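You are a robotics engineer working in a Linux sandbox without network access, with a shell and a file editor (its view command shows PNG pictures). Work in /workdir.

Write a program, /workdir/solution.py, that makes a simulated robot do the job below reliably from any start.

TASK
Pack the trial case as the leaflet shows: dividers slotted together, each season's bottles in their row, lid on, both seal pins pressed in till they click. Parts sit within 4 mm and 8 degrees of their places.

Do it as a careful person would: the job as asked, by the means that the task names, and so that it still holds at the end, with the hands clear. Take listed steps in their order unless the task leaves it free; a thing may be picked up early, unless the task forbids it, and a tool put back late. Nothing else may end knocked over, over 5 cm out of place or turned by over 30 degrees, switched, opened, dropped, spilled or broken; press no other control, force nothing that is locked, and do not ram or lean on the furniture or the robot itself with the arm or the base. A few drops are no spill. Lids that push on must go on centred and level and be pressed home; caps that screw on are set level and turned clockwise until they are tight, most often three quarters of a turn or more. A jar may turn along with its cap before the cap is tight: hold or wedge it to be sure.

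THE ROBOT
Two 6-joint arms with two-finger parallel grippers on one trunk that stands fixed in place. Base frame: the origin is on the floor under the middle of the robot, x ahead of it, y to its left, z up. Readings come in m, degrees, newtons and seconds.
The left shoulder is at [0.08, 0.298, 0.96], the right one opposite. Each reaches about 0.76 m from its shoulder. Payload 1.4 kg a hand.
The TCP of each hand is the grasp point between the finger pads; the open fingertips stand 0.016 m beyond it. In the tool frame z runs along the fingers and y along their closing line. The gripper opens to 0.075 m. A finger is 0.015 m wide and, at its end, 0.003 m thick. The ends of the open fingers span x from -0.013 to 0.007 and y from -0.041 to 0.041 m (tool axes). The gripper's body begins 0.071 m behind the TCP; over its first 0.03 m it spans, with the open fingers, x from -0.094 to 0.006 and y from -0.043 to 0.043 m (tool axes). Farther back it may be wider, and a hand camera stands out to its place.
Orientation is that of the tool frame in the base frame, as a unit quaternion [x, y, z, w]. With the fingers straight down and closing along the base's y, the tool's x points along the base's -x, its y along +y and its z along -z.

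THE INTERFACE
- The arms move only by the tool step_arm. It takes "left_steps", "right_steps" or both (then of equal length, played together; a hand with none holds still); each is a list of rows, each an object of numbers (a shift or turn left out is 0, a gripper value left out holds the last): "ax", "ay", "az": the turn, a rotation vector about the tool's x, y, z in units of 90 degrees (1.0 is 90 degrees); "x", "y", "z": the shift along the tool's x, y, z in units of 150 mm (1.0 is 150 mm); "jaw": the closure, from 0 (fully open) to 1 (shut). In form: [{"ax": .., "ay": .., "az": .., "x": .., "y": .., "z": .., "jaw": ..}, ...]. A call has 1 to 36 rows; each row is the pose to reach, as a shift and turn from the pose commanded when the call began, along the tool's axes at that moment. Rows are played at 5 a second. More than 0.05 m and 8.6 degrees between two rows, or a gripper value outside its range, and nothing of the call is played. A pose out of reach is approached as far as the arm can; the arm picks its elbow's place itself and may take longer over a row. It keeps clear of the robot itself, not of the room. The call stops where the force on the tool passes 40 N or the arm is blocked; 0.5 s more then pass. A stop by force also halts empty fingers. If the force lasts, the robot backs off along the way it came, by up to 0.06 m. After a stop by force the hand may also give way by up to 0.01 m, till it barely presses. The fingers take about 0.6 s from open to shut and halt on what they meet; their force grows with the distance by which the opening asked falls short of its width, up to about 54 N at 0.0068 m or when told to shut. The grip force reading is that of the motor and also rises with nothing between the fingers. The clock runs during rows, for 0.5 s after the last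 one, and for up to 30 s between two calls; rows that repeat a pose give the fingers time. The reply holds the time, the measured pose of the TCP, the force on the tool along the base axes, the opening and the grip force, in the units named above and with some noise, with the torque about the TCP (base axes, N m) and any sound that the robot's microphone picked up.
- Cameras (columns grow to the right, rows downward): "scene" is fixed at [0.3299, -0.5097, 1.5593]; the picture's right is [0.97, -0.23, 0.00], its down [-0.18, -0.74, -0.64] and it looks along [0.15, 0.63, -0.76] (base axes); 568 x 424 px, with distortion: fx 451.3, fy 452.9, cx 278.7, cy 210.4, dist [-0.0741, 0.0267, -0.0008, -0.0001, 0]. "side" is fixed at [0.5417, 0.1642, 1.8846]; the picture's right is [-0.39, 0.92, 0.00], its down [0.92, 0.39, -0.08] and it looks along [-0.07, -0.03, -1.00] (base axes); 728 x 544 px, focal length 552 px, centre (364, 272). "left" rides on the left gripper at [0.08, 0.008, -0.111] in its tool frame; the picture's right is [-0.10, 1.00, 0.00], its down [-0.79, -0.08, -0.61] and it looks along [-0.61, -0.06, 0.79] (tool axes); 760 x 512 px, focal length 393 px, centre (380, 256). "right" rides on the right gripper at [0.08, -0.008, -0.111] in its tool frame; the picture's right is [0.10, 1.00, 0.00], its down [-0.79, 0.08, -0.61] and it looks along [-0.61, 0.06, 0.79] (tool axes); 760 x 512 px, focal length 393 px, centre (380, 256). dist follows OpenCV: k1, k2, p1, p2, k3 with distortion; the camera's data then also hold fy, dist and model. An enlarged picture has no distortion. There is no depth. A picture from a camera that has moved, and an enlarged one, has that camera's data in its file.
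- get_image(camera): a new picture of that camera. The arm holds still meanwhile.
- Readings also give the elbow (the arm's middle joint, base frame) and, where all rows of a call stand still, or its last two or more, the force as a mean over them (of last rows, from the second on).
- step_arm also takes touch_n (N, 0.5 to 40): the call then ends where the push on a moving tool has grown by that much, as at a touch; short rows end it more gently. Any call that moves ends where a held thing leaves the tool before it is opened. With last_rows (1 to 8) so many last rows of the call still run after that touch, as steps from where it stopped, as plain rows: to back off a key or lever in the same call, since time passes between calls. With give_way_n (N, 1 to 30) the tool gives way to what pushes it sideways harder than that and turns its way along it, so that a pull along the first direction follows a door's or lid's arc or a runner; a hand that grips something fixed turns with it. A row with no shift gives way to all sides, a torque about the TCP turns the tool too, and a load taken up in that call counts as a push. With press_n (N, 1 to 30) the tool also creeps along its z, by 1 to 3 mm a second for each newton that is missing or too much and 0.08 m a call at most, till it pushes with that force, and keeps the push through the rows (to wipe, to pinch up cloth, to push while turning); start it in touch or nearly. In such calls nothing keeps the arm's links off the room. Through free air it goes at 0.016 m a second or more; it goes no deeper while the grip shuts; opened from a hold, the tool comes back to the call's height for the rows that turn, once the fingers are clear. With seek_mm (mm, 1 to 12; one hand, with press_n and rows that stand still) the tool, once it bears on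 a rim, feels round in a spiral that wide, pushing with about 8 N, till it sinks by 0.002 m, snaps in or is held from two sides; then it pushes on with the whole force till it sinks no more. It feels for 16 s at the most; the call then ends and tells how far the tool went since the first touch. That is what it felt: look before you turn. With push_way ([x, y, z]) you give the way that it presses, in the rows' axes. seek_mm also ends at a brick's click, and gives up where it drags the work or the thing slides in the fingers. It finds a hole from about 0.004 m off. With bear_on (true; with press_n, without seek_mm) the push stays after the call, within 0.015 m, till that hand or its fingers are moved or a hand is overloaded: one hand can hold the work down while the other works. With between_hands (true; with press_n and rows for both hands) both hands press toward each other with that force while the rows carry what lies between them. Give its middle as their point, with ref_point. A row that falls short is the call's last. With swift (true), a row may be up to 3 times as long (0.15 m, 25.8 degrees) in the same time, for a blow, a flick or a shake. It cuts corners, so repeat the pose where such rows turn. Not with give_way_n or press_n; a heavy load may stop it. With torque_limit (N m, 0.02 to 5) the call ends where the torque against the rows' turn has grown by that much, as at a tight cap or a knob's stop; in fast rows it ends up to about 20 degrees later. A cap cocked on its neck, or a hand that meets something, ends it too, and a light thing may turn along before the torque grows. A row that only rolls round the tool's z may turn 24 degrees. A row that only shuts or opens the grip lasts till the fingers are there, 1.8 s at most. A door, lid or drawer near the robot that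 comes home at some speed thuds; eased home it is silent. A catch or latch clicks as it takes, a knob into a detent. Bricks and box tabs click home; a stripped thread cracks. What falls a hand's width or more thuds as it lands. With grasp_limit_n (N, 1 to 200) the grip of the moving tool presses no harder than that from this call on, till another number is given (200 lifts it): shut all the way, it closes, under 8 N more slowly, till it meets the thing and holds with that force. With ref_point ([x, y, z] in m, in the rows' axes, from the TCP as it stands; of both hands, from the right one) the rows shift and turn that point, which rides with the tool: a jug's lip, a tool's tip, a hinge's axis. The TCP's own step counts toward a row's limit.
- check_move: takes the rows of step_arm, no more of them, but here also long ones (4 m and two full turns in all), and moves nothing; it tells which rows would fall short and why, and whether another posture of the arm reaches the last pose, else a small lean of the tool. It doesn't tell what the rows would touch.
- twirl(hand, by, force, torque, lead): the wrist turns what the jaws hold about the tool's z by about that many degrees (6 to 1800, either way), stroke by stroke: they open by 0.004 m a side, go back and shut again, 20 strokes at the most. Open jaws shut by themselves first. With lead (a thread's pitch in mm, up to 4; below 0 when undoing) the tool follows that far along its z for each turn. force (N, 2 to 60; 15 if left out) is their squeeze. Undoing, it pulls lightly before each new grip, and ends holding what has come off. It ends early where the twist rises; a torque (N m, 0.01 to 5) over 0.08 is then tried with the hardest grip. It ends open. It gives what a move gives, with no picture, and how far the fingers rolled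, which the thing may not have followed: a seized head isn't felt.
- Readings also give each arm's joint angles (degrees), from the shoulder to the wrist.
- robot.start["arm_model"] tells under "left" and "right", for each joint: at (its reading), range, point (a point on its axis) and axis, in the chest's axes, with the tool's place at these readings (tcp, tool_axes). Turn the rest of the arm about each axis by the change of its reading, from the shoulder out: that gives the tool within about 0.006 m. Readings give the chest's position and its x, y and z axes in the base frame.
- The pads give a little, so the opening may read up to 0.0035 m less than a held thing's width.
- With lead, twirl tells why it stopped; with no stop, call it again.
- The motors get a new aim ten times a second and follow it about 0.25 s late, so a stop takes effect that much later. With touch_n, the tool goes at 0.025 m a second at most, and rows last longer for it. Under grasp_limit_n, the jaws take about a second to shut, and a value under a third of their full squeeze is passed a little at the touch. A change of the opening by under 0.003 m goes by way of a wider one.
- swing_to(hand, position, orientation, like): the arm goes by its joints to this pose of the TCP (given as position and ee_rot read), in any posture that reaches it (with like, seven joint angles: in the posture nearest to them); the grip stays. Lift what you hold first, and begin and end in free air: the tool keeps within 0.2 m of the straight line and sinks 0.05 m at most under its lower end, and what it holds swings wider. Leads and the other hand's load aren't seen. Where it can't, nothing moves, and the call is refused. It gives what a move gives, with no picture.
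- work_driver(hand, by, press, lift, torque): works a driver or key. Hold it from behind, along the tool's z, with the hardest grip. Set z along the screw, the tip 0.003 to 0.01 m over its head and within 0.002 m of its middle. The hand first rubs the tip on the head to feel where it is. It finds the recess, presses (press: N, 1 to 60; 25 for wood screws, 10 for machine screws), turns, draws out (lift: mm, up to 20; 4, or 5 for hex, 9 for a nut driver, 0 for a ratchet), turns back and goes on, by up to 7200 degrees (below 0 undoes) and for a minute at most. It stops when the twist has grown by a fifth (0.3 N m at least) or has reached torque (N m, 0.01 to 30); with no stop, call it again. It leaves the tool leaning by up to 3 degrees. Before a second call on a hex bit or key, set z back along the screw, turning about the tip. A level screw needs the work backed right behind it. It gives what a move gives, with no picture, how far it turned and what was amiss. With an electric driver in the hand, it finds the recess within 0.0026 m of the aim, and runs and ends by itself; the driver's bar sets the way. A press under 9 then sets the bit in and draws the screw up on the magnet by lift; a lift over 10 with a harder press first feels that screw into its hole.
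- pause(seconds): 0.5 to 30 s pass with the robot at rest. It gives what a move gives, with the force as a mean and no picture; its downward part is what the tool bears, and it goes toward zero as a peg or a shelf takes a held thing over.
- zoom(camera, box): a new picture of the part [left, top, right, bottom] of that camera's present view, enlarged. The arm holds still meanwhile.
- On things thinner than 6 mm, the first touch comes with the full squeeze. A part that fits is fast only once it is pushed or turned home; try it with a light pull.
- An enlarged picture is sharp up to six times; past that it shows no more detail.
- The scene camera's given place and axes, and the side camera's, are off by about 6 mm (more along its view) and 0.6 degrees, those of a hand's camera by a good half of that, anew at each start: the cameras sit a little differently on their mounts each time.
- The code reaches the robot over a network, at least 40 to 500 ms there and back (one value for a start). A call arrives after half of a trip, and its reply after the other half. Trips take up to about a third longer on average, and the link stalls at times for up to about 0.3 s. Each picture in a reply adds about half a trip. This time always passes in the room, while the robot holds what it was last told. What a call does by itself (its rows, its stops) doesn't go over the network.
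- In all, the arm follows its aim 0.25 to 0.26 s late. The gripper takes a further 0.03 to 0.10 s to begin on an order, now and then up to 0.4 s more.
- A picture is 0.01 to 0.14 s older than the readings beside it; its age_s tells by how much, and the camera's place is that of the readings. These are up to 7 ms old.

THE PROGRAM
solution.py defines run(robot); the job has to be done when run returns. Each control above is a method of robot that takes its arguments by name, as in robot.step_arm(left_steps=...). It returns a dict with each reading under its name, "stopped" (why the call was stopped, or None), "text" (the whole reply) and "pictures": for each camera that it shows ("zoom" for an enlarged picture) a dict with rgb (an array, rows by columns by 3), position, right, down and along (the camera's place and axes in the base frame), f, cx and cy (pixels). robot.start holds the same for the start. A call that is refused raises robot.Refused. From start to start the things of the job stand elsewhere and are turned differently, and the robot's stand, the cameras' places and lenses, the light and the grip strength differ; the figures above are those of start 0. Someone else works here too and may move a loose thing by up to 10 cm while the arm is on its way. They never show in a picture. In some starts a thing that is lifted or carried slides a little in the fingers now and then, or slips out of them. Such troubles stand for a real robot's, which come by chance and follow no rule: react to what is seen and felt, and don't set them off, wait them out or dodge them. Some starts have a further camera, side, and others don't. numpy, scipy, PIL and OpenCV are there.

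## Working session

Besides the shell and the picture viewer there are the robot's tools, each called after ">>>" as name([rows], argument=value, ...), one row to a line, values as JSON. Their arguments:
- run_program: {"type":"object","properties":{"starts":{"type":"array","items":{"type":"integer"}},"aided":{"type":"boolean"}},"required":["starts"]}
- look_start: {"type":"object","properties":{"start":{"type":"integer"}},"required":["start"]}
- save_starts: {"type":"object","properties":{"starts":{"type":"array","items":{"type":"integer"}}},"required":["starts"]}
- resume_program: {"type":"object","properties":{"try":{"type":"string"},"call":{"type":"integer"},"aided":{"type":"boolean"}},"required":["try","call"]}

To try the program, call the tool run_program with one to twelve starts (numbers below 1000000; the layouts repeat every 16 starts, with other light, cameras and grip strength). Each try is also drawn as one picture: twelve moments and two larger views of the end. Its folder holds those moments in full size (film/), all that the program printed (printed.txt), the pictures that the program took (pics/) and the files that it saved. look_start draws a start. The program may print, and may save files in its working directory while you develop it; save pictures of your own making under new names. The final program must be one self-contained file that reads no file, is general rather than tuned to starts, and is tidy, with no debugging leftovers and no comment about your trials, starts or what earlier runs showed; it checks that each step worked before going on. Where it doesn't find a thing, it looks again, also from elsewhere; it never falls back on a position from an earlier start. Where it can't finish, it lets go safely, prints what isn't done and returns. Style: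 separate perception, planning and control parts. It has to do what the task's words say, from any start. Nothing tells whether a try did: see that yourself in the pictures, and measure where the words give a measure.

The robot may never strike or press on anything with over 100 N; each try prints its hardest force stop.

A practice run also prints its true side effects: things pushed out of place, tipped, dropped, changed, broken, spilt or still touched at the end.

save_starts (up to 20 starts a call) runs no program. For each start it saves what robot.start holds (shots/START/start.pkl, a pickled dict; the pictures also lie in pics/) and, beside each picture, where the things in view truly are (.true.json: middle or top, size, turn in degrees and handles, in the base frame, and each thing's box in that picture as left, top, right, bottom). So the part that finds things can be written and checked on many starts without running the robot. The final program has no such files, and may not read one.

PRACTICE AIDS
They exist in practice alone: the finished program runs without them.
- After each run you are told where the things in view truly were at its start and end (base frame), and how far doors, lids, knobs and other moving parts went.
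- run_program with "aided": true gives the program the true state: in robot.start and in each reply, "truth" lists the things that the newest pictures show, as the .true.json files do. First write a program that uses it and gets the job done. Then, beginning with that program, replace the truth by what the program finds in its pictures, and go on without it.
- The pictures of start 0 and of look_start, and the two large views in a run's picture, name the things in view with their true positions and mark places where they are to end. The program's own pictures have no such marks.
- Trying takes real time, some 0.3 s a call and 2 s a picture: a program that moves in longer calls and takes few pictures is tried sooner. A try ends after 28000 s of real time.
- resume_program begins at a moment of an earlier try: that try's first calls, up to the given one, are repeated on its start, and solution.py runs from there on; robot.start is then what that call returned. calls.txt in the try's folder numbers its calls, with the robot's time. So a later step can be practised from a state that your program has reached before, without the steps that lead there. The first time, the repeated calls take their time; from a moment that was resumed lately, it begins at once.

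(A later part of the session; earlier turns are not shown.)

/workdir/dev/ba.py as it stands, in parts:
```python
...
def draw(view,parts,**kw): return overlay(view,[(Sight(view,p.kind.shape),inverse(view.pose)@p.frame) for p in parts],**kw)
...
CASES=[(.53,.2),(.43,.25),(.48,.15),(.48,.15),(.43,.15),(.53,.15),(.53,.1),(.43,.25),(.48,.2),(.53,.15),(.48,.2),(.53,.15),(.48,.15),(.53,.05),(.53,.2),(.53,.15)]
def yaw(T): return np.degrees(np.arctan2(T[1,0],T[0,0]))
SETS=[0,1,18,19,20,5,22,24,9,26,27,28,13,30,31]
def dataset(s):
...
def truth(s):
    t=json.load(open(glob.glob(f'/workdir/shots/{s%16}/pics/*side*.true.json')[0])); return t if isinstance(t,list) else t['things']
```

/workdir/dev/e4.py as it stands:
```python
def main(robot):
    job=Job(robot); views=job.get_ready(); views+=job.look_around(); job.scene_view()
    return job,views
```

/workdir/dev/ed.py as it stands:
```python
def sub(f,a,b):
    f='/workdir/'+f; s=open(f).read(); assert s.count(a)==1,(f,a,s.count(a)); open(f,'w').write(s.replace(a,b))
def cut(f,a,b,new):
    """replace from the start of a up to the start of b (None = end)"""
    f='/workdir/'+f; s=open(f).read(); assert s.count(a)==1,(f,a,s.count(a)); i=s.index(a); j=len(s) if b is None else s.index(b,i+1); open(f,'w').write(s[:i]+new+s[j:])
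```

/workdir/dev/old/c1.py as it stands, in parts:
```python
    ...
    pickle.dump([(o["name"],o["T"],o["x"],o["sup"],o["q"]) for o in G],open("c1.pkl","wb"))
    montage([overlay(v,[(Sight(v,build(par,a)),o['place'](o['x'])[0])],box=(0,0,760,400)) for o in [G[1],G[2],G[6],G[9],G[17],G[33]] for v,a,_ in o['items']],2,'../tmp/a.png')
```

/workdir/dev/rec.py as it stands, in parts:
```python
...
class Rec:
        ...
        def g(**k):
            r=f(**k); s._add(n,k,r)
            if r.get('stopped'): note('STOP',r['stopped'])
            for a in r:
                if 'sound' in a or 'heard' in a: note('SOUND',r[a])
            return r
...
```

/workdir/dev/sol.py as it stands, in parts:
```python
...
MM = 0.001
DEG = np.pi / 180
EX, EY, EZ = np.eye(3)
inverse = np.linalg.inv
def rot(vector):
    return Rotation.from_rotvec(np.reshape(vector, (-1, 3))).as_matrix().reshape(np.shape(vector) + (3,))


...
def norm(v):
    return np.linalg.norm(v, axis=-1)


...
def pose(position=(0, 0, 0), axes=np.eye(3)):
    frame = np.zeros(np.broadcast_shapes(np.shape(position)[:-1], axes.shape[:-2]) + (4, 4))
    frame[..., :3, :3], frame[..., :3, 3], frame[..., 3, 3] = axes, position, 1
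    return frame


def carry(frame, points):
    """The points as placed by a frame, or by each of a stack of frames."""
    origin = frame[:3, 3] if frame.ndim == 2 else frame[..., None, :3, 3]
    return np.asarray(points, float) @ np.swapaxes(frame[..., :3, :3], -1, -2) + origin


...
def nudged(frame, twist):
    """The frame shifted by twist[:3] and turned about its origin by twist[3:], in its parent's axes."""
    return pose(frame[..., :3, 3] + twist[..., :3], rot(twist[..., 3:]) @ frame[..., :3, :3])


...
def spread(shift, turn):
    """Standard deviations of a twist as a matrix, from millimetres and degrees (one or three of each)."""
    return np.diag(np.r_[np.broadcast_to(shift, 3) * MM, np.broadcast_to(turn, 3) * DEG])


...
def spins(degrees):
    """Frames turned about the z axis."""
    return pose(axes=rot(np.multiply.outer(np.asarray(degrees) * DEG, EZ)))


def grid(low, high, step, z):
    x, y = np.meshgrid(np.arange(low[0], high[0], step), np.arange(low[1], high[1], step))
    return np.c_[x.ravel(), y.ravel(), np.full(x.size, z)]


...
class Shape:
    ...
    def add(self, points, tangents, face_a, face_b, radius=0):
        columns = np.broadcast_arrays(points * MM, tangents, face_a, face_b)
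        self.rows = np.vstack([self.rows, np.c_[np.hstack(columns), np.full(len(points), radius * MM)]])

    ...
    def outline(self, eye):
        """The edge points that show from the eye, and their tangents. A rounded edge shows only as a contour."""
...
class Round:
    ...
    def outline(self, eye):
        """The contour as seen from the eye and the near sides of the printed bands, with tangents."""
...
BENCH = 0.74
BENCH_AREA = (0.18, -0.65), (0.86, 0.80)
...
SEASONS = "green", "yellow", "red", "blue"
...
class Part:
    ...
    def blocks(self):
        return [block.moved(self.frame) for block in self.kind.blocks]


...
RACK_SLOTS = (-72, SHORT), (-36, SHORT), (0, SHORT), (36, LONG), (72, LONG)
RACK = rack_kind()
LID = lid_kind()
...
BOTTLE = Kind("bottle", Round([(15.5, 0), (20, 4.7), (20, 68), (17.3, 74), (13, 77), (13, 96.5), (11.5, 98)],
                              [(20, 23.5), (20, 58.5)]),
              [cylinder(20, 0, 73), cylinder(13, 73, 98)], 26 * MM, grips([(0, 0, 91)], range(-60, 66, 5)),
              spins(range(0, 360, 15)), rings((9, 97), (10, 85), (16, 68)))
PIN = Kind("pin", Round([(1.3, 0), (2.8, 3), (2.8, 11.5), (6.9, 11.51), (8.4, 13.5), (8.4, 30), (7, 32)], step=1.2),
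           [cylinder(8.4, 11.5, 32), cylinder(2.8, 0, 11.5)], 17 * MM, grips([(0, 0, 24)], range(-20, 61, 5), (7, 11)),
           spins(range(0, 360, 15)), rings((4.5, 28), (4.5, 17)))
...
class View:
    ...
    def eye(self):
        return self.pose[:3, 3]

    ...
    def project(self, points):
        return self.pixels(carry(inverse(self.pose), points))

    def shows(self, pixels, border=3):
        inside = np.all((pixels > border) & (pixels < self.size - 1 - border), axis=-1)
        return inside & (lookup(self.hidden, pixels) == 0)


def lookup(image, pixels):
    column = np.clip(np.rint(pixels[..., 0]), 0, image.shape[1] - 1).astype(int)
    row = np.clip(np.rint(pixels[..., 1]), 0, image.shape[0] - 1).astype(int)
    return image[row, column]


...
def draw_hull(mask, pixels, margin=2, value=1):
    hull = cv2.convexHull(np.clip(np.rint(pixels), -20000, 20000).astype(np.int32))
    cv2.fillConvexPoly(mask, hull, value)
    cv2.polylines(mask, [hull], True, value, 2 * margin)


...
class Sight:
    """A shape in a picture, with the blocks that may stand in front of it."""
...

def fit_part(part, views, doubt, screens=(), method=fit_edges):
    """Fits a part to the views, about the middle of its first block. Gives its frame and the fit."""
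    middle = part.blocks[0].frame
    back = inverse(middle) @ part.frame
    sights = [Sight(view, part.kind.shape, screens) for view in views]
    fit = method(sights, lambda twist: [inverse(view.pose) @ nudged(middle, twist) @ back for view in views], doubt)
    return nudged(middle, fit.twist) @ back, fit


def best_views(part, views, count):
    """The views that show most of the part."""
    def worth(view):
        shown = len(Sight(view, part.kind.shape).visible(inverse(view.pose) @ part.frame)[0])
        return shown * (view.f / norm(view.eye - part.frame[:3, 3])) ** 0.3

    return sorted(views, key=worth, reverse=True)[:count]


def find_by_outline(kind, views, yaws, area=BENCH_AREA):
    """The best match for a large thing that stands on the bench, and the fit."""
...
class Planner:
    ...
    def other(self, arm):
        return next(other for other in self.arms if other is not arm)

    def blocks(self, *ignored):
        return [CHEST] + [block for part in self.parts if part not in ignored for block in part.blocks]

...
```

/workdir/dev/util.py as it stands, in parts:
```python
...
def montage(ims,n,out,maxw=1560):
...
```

View /workdir/tmp/a.png

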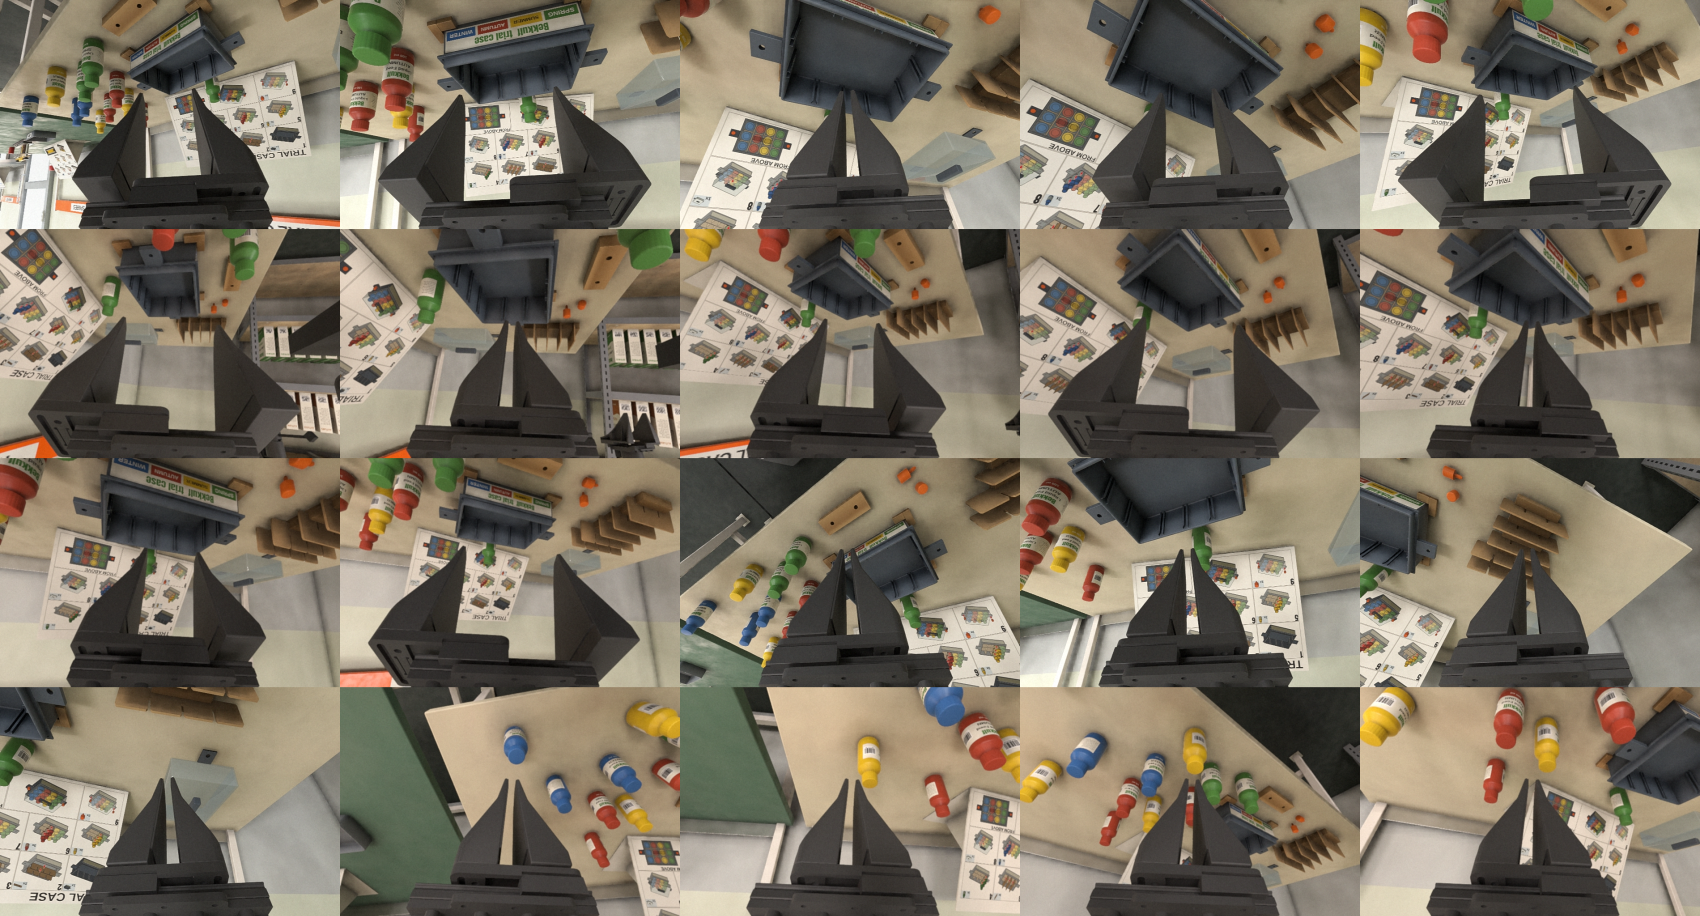

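```bash
cd /workdir/dev; cat > t3.py <<'E'
from ba import *
H=np.zeros((180,256)); col={'spring':[], 'summer':[], 'autumn':[], 'winter':[]}
for s in SETS:
    job,views=dataset(s); off=job.case.frame[:3,3]-[*CASES[s%16],.74]; refs=[]
    for v in views:
        px=v.project(carry(job.case.frame,grid((-.22,-.6),(.2,.55),.01,0))); ok=v.shows(px); c=lookup(v.smooth,px[ok]); b=c.min(1); ref=np.median(c[b>=np.percentile(b,55)],0); refs.append(ref)
        im=v.smooth/ref*[1,.95,.85]; hsv=cv2.cvtColor(im.astype(np.float32),cv2.COLOR_RGB2HSV)
        for t in truth(s):
            if 'bottle' in t['name']:
                px=v.project(BOTTLE.probes+[*t['centre'][:2],.74]+off); col[t['name'][:6]]+=list(lookup(hsv,px[v.shows(px)]))
        px=v.project(carry(job.case.frame,grid((-.22,-.6),(.2,.55),.003,0.02))); q=lookup(hsv,px[v.shows(px)]); q=q[q[:,2]>.2]
        np.add.at(H,(((q[:,0]+30)%360/1.5).astype(int).clip(0,179),(q[:,1]*255).astype(int)),1)
    print(s,off.round(3),np.median(refs[:7],0).round(),np.median(refs[7:14],0).round(),end=' | ')
for k,c in col.items(): c=np.array(c); c[:,0]=(c[:,0]+30)%360-30; print('\n',k,np.percentile(c,[5,25,50,75,95],axis=0).T.round(2).tolist())
im=cv2.applyColorMap((np.log1p(H.T[::-1])/np.log(3000)*255).clip(0,255).astype(np.uint8),cv2.COLORMAP_JET); im=cv2.resize(im,(1080,512),interpolation=0)
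for h in range(-20,240,10): cv2.putText(im,str(h),((h+30)*4-8,505),0,.35,(255,255,255),1)
for k in range(1,10): cv2.putText(im,f'.{k}',(1050,int(512-51.2*k)+4),0,.4,(255,255,255),1)
cv2.imwrite('../tmp/a.png',im)
E
python3 t3.py | cut -c1-1100
```

```text
0 [0.006 0.003 0.   ] [140. 125. 102.] [147. 141. 124.] | 1 [-0.011  0.008  0.   ] [156. 144. 120.] [168. 154. 125.] | 18 [ 0.008 -0.005 -0.   ] [169. 156. 131.] [161. 151. 127.] | 19 [-0.012  0.002  0.   ] [191. 195. 178.] [178. 166. 145.] | 20 [0.026 0.004 0.   ] [154. 143. 121.] [142. 131. 113.] | 5 [ 0.004  0.001 -0.   ] [153. 140. 112.] [142. 127. 103.] | 22 [-0.016 -0.003  0.   ] [154. 157. 134.] [132. 127. 106.] | 24 [ 0.001  0.003 -0.   ] [155. 151. 131.] [140. 129. 109.] | 9 [-0.006 -0.005 -0.   ] [169. 155. 128.] [155. 138. 113.] | 26 [ 0.005 -0.006  0.   ] [174. 161. 131.] [157. 137. 109.] | 27 [-0.016 -0.002  0.   ] [150. 145. 128.] [154. 152. 134.] | 28 [-0.021 -0.009 -0.   ] [145. 124.  95.] [149. 135. 109.] | 13 [ 0.005 -0.002  0.   ] [137. 130. 105.] [169. 159. 131.] | 30 [ 0.013 -0.003  0.   ] [140. 134. 121.] [165. 151. 134.] | 31 [ 0.018 -0.001  0.   ] [149. 143. 122.] [166. 148. 122.] | 
 spring [[79.29, 100.7, 104.41, 106.94, 111.94], [0.19, 0.4, 0.47, 0.49, 0.53], [0.42, 0.59, 0.71, 0.79, 0.91]]

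 summer [[41.66, 44.97, 46.35, 47.28, 48.54], [0.25, 0.68, 0.77, 0.8, 0.84], [0.72, 0.93, 1.12, 1.26, 1.41]]

 autumn [[5.42, 7.68, 8.64, 9.62, 25.08], [0.28, 0.59, 0.66, 0.69, 0.73], [0.56, 0.75, 0.91, 1.01, 1.14]]

 winter [[119.47, 214.91, 216.06, 217.18, 219.5], [0.16, 0.5, 0.57, 0.61, 0.64], [0.5, 0.69, 0.87, 0.97, 1.11]]
```

View /workdir/tmp/a.png

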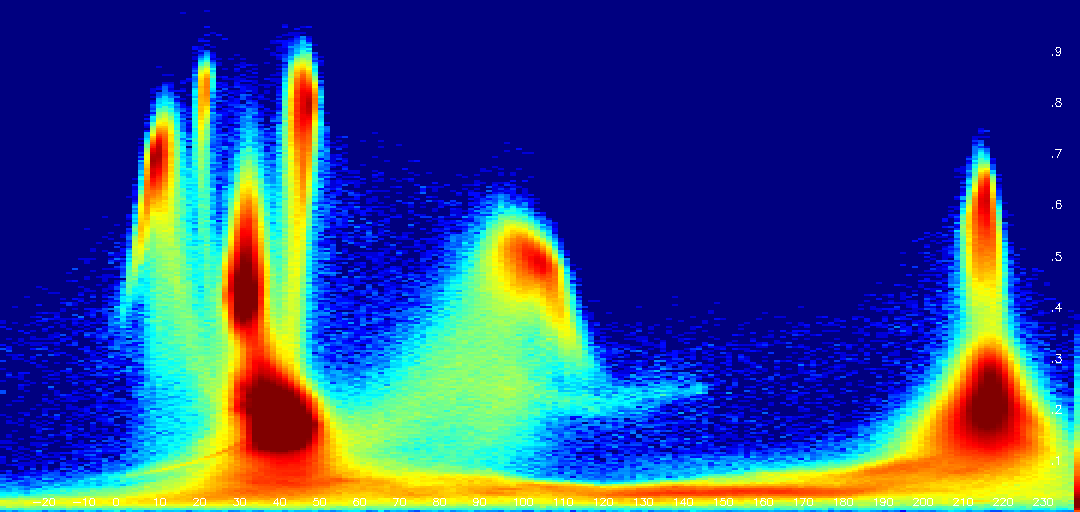

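```bash
cd /workdir; cat >> src/e_finding.py <<'E'


TINTS = {"green": (85, 124, 0.32), "yellow": (40, 56, 0.5), "red": (-8, 17, 0.42), "blue": (204, 228, 0.4),
         "orange": (17.5, 27, 0.58)}  # least and greatest hue, least saturation
UNKNOWN = 255


class TintMap:
    """Which of the parts' colours each pixel of a view has, judged against the bench's beige."""

    def __init__(self, view):
        self.view = view
        pixels = view.project(grid(*BENCH_AREA, 10 * MM, BENCH))
        bench = np.vstack([lookup(view.smooth, pixels[view.shows(pixels)]), (150, 140, 120)])
        white = np.median(bench[bench.min(1) >= np.percentile(bench.min(1), 55)], axis=0) / [1, 0.95, 0.85]
        hue, saturation, value = cv2.split(cv2.cvtColor((view.smooth / white).astype(np.float32), cv2.COLOR_RGB2HSV))
        self.labels = np.full(hue.shape, len(TINTS), np.uint8)
        for label, (low, high, least) in enumerate(TINTS.values()):
            self.labels[((hue - low) % 360 < high - low) & (saturation > least) & (value > 0.25)] = label

    def read(self, points, colour):
        """For each point, whether it shows in that colour, and whether it shows at all."""
        pixels = self.view.project(points)
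        labels = np.where(self.view.shows(pixels), lookup(self.labels, pixels), UNKNOWN)
        return labels == list(TINTS).index(colour), labels != UNKNOWN

    def explain(self, part):
        """Leaves the part's pixels out from now on."""
        points = carry(part.frame, part.kind.shape.outline(carry(inverse(part.frame), self.view.eye))[0])
        if len(points) and carry(inverse(self.view.pose), points)[:, 2].min() > 0.02:
            draw_hull(self.labels, self.view.project(points), value=UNKNOWN)


def resting_frames(kind):
    """A round part upright and lying in sixteen directions, with its coloured end over the origin."""
    middle = kind.probes.mean(0)
    lying = pose(kind.blocks[0].radius * EZ, rot(90 * DEG * EY)) @ pose(-middle)
    return np.concatenate([[np.eye(4)], spins(np.arange(0, 360, 22.5)) @ lying])


def colour_share(tints, points, colour, screens=()):
    """For each row of points, the share of all sightings in which they have that colour."""
    hits = sightings = 0
    for tint in tints:
        hit, shown = tint.read(points, colour)
        free = np.ones(len(points), bool)
        for block in screens:
            free &= ~block.screens(tint.view.eye, points.mean(1))
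        hits, sightings = hits + hit.mean(1) * free, sightings + shown.mean(1) * free
    return hits / (sightings + 0.3)


def find_by_colour(wanted, views, known):
    """The bottles and pins that stand or lie on the bench. wanted maps (kind, colour) to how many there are."""
    tints = [TintMap(view) for view in views]
    screens = [block for part in known if part.kind.probes is None for block in part.blocks]
    for part, tint in itertools.product(known, tints):
        if part.kind.probes is not None:
            tint.explain(part)
    guesses = {}
    for kind, colour in wanted:
        frames = []
        for rests in np.split(resting_frames(kind), [1]):
            spots = grid(*BENCH_AREA, 4 * MM, BENCH)
            share = colour_share(tints, spots[:, None] + carry(rests[0], kind.probes.mean(0)), colour)
            spots = spots[np.argsort(-share)[:min(np.sum(share > 0.15), 4000 // len(rests))]]
            frames.append((pose(spots)[:, None] @ rests).reshape(-1, 4, 4))
        guesses[kind, colour] = np.concatenate(frames)
    found = []
    for least in (0.7, 0.45):
        for (kind, colour), frames in guesses.items():
            for _ in range(6):
                share = colour_share(tints, carry(frames, kind.probes), colour, screens)
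                frames = frames[np.argsort(-share)[:np.sum(share > 0.8 * least)]]
                if share.max(initial=0) < least or sum(part.colour == colour for part in found) >= wanted[kind, colour]:
                    break
                ends = carry(frames, kind.probes).mean(1)
                near = norm(ends - ends[0]) < 25 * MM
                part, fit = best_rest(kind, frames[near], views, screens + [b for other in found for b in other.blocks])
                frames = frames[~near]
                if fit.support > 0.4:
                    part.colour = colour
                    found.append(part)
                    for tint in tints:
                        tint.explain(part)
    return found


def best_rest(kind, frames, views, screens):
    """Of the likeliest ways in which the part may rest, the one whose outline fits best, and the fit."""
    firsts = np.sort(np.unique(frames[:, :3, 2].round(2), axis=0, return_index=True)[1])
    views = best_views(Part(kind, frames[0]), views, 4, screens)
    fits = [fit_part(Part(kind, frame), views, spread((4, 4, 0), (0, 0, 15)), screens, reaches=(8, 5, 3, 3))
            for frame in frames[firsts[:17 if kind is PIN else 4]]]
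    frame, fit = max(fits, key=lambda result: result[1].merit)
    return Part(kind, frame), fit
E
cd dev; python3 - <<'E'
from ed import *
sub('src/e_finding.py','def fit_part(part, views, doubt, screens=(), method=fit_edges):','def fit_part(part, views, doubt, screens=(), method=fit_edges, **options):')
sub('src/e_finding.py','''    fit = method(sights, lambda twist: [inverse(view.pose) @ nudged(middle, twist) @ back for view in views], doubt)''','''    fit = method(sights, lambda twist: [inverse(view.pose) @ nudged(middle, twist) @ back for view in views],
                 doubt, **options)''')
sub('src/e_finding.py','def best_views(part, views, count):','def best_views(part, views, count, screens=()):')
sub('src/e_finding.py','len(Sight(view, part.kind.shape).visible','len(Sight(view, part.kind.shape, screens).visible')
sub('src/e_finding.py','** 0.3','** 0.7')
E
./build.sh dev/rec.py dev/e4.py; cat > t4.py <<'E'
from ba import *
import sol,sys
np.set_printoptions(precision=2)
old=sol.best_rest; sups=[]
def br(*a):
    r=old(*a); sups.append(r[1].support); return r
sol.best_rest=br
out={}; ims=[]
for s in SETS:
    job,views=dataset(s); off=job.case.frame[:3,3]-[*CASES[s%16],.74]; t=time.time(); sups.clear(); C=job.case.frame
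    rack,f=find_by_outline(RACK,views[14:],range(-10,11,5)); lid,g=find_by_outline(LID,views[14:],range(0,180,6)); t1=time.time()-t
    divs=[Part(k,rack.frame@pose((x*MM,0,6*MM))) for x,k in RACK_SLOTS]
    P=find_by_colour({**{(BOTTLE,c):3 for c in SEASONS},(PIN,'orange'):2},views,job.parts+[rack,lid]+divs); t=time.time()-t
    e=[min(norm((inverse(C)@p.frame)[:2,3]+CASES[s%16]-q['centre'][:2]) for p in P if p.colour==SEASONS[['sp','su','au','wi'].index(q['name'][:2])])/MM for q in truth(s) if 'bottle' in q['name']]
    rel=lambda p:f"{((inverse(C)@p.frame)[:3,3]/MM).round().astype(int)}"
    print(s,len(P),f'err {np.mean(e):.1f} {max(e):.1f} sup',np.sort(sups)[:3],'rack',rel(rack),round(f.support,2),'lid',rel(lid),round(yaw(lid.frame)),round(g.support,2),'pins',[rel(p) for p in P if p.kind is PIN],f'{t1:.0f} {t:.0f}s',flush=True)
    out[s]=[(p.kind.name,p.frame,p.colour) for p in [rack,lid]+divs+P]
    v=best_views(lid,views[14:],1)[0]; c=v.project(lid.frame[:3,3]+[0,0,.03]); ims.append(draw(v,[lid],box=(*(c-150),*(c+150))))
pickle.dump(out,open('data/found.pkl','wb')); montage(ims,5,'../tmp/a.png')
E
python3 t4.py
```

```text
0 14 err 1.2 4.6 sup [0.47 0.5  0.57] rack [-77 291   0] 0.64 lid [320 -86   0] -174 0.5 pins ['[-160  176    0]', '[ -2 166   0]'] 13 35s
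1 14 err 2.4 8.1 sup [0.41 0.45 0.46] rack [ 312 -143    0] 0.43 lid [ 250 -191    0] 88 0.31 pins ['[-146   84    0]', '[136 -40   0]'] 14 34s
18 14 err 2.0 5.3 sup [0.48 0.49 0.49] rack [287  62   0] 0.41 lid [276  -3   0] 1 0.44 pins ['[-139   79    0]', '[-190    0    0]'] 13 34s
19 14 err 2.2 6.7 sup [0.44 0.45 0.48] rack [-76 291   0] 0.5 lid [4 0 0] 0 0.38 pins ['[-187  203    0]', '[155 126   0]'] 15 35s
20 14 err 2.5 5.0 sup [0.44 0.46 0.46] rack [286  97   0] 0.39 lid [316  23   0] 175 0.46 pins ['[-120   77    0]', '[-112  142    0]'] 13 31s
5 14 err 1.3 4.8 sup [0.45 0.49 0.54] rack [273  28   0] 0.43 lid [6 1 0] 0 0.44 pins ['[-163  -61    0]', '[ -51 -357    8]'] 11 28s
22 14 err 2.0 5.4 sup [0.44 0.45 0.49] rack [ 252 -261    0] 0.39 lid [ 5 -4  0] 0 0.48 pins ['[-134  111    0]', '[114  13   0]'] 9 26s
24 14 err 1.6 5.9 sup [0.44 0.5  0.57] rack [333  97   0] 0.37 lid [3 0 0] 0 0.38 pins ['[-106  169    0]', '[-136  121    0]'] 15 35s
9 13 err 16.3 152.0 sup [0.11 0.13 0.14] rack [304  77   0] 0.42 lid [5 0 0] 0 0.43 pins ['[-146  146    8]', '[-114  140    0]'] 11 36s
26 14 err 23.3 238.6 sup [0.41 0.42 0.43] rack [ 234 -159    0] 0.41 lid [ 6 -2  0] 0 0.46 pins ['[-120  -65    0]', '[-130  115    0]'] 13 35s
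27 14 err 2.8 7.5 sup [0.47 0.54 0.55] rack [-74 292   0] 0.68 lid [ 4 -3  0] 1 0.42 pins ['[-111  110    0]', '[-144  184    0]'] 13 33s
28 14 err 1.6 2.8 sup [0.49 0.54 0.55] rack [ 275 -287    0] 0.41 lid [ 334 -255    0] 107 0.42 pins ['[ 152 -112    0]', '[155 -70   0]'] 12 30s
13 14 err 1.7 2.8 sup [0.59 0.6  0.64] rack [143 -22   0] 0.31 lid [ 4 -4  0] -180 0.47 pins ['[-36 171   0]', '[-182   85    0]'] 12 34s
30 13 err 16.9 167.9 sup [0.16 0.16 0.31] rack [-75 291   0] 0.64 lid [ 6 -1  0] 178 0.41 pins ['[-108  -73    0]', '[  14 -303    0]'] 15 39s
31 14 err 2.5 8.3 sup [0.49 0.5  0.54] rack [-75 290   0] 0.67 lid [ 7 -2  0] 1 0.41 pins ['[-151  191    0]', '[-154   87    0]'] 13 35s
```

View /workdir/tmp/a.png

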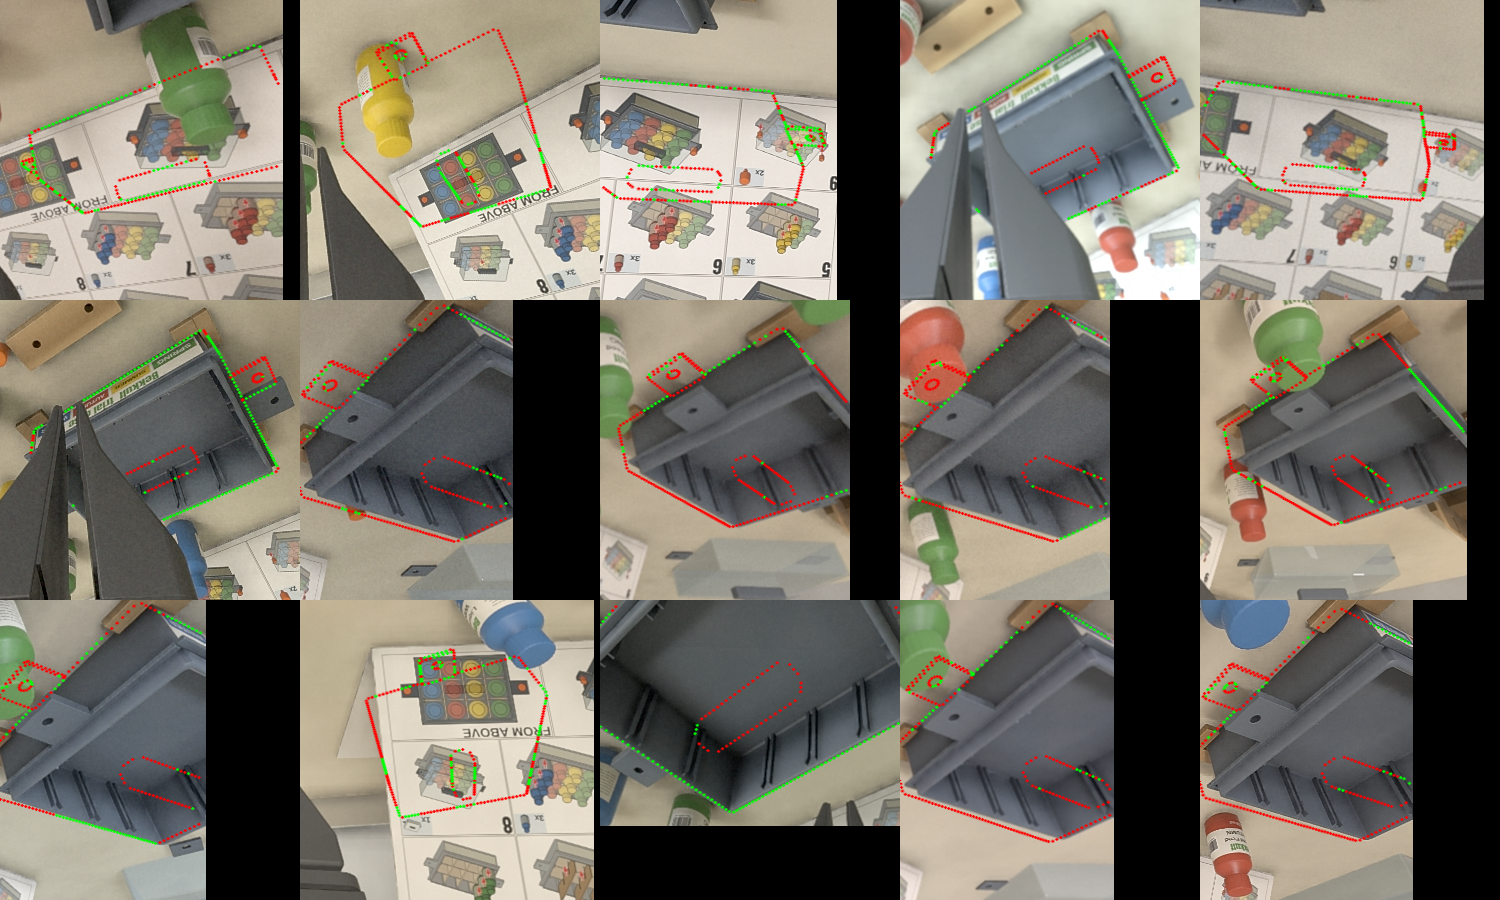

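```bash
cd /workdir && ls && wc -l src/*.py dev/*.py
```

```text
dev
pics
runs
shots
solution.py
src
start0
tmp
   142 src/a_geometry.py
    98 src/b_shapes.py
   198 src/c_models.py
   177 src/d_edges.py
   160 src/e_finding.py
   147 src/f_kinematics.py
   121 src/g_planning.py
    88 src/h_control.py
    86 src/j_job.py
    36 dev/ba.py
    51 dev/base.py
     3 dev/e4.py
     5 dev/ed.py
    29 dev/fake.py
     9 dev/mkdata.py
    38 dev/rec.py
    31 dev/replay.py
  1233 dev/sol.py
     5 dev/t1.py
     7 dev/t2.py
    18 dev/t3.py
    19 dev/t4.py
    47 dev/util.py
  2748 total
```

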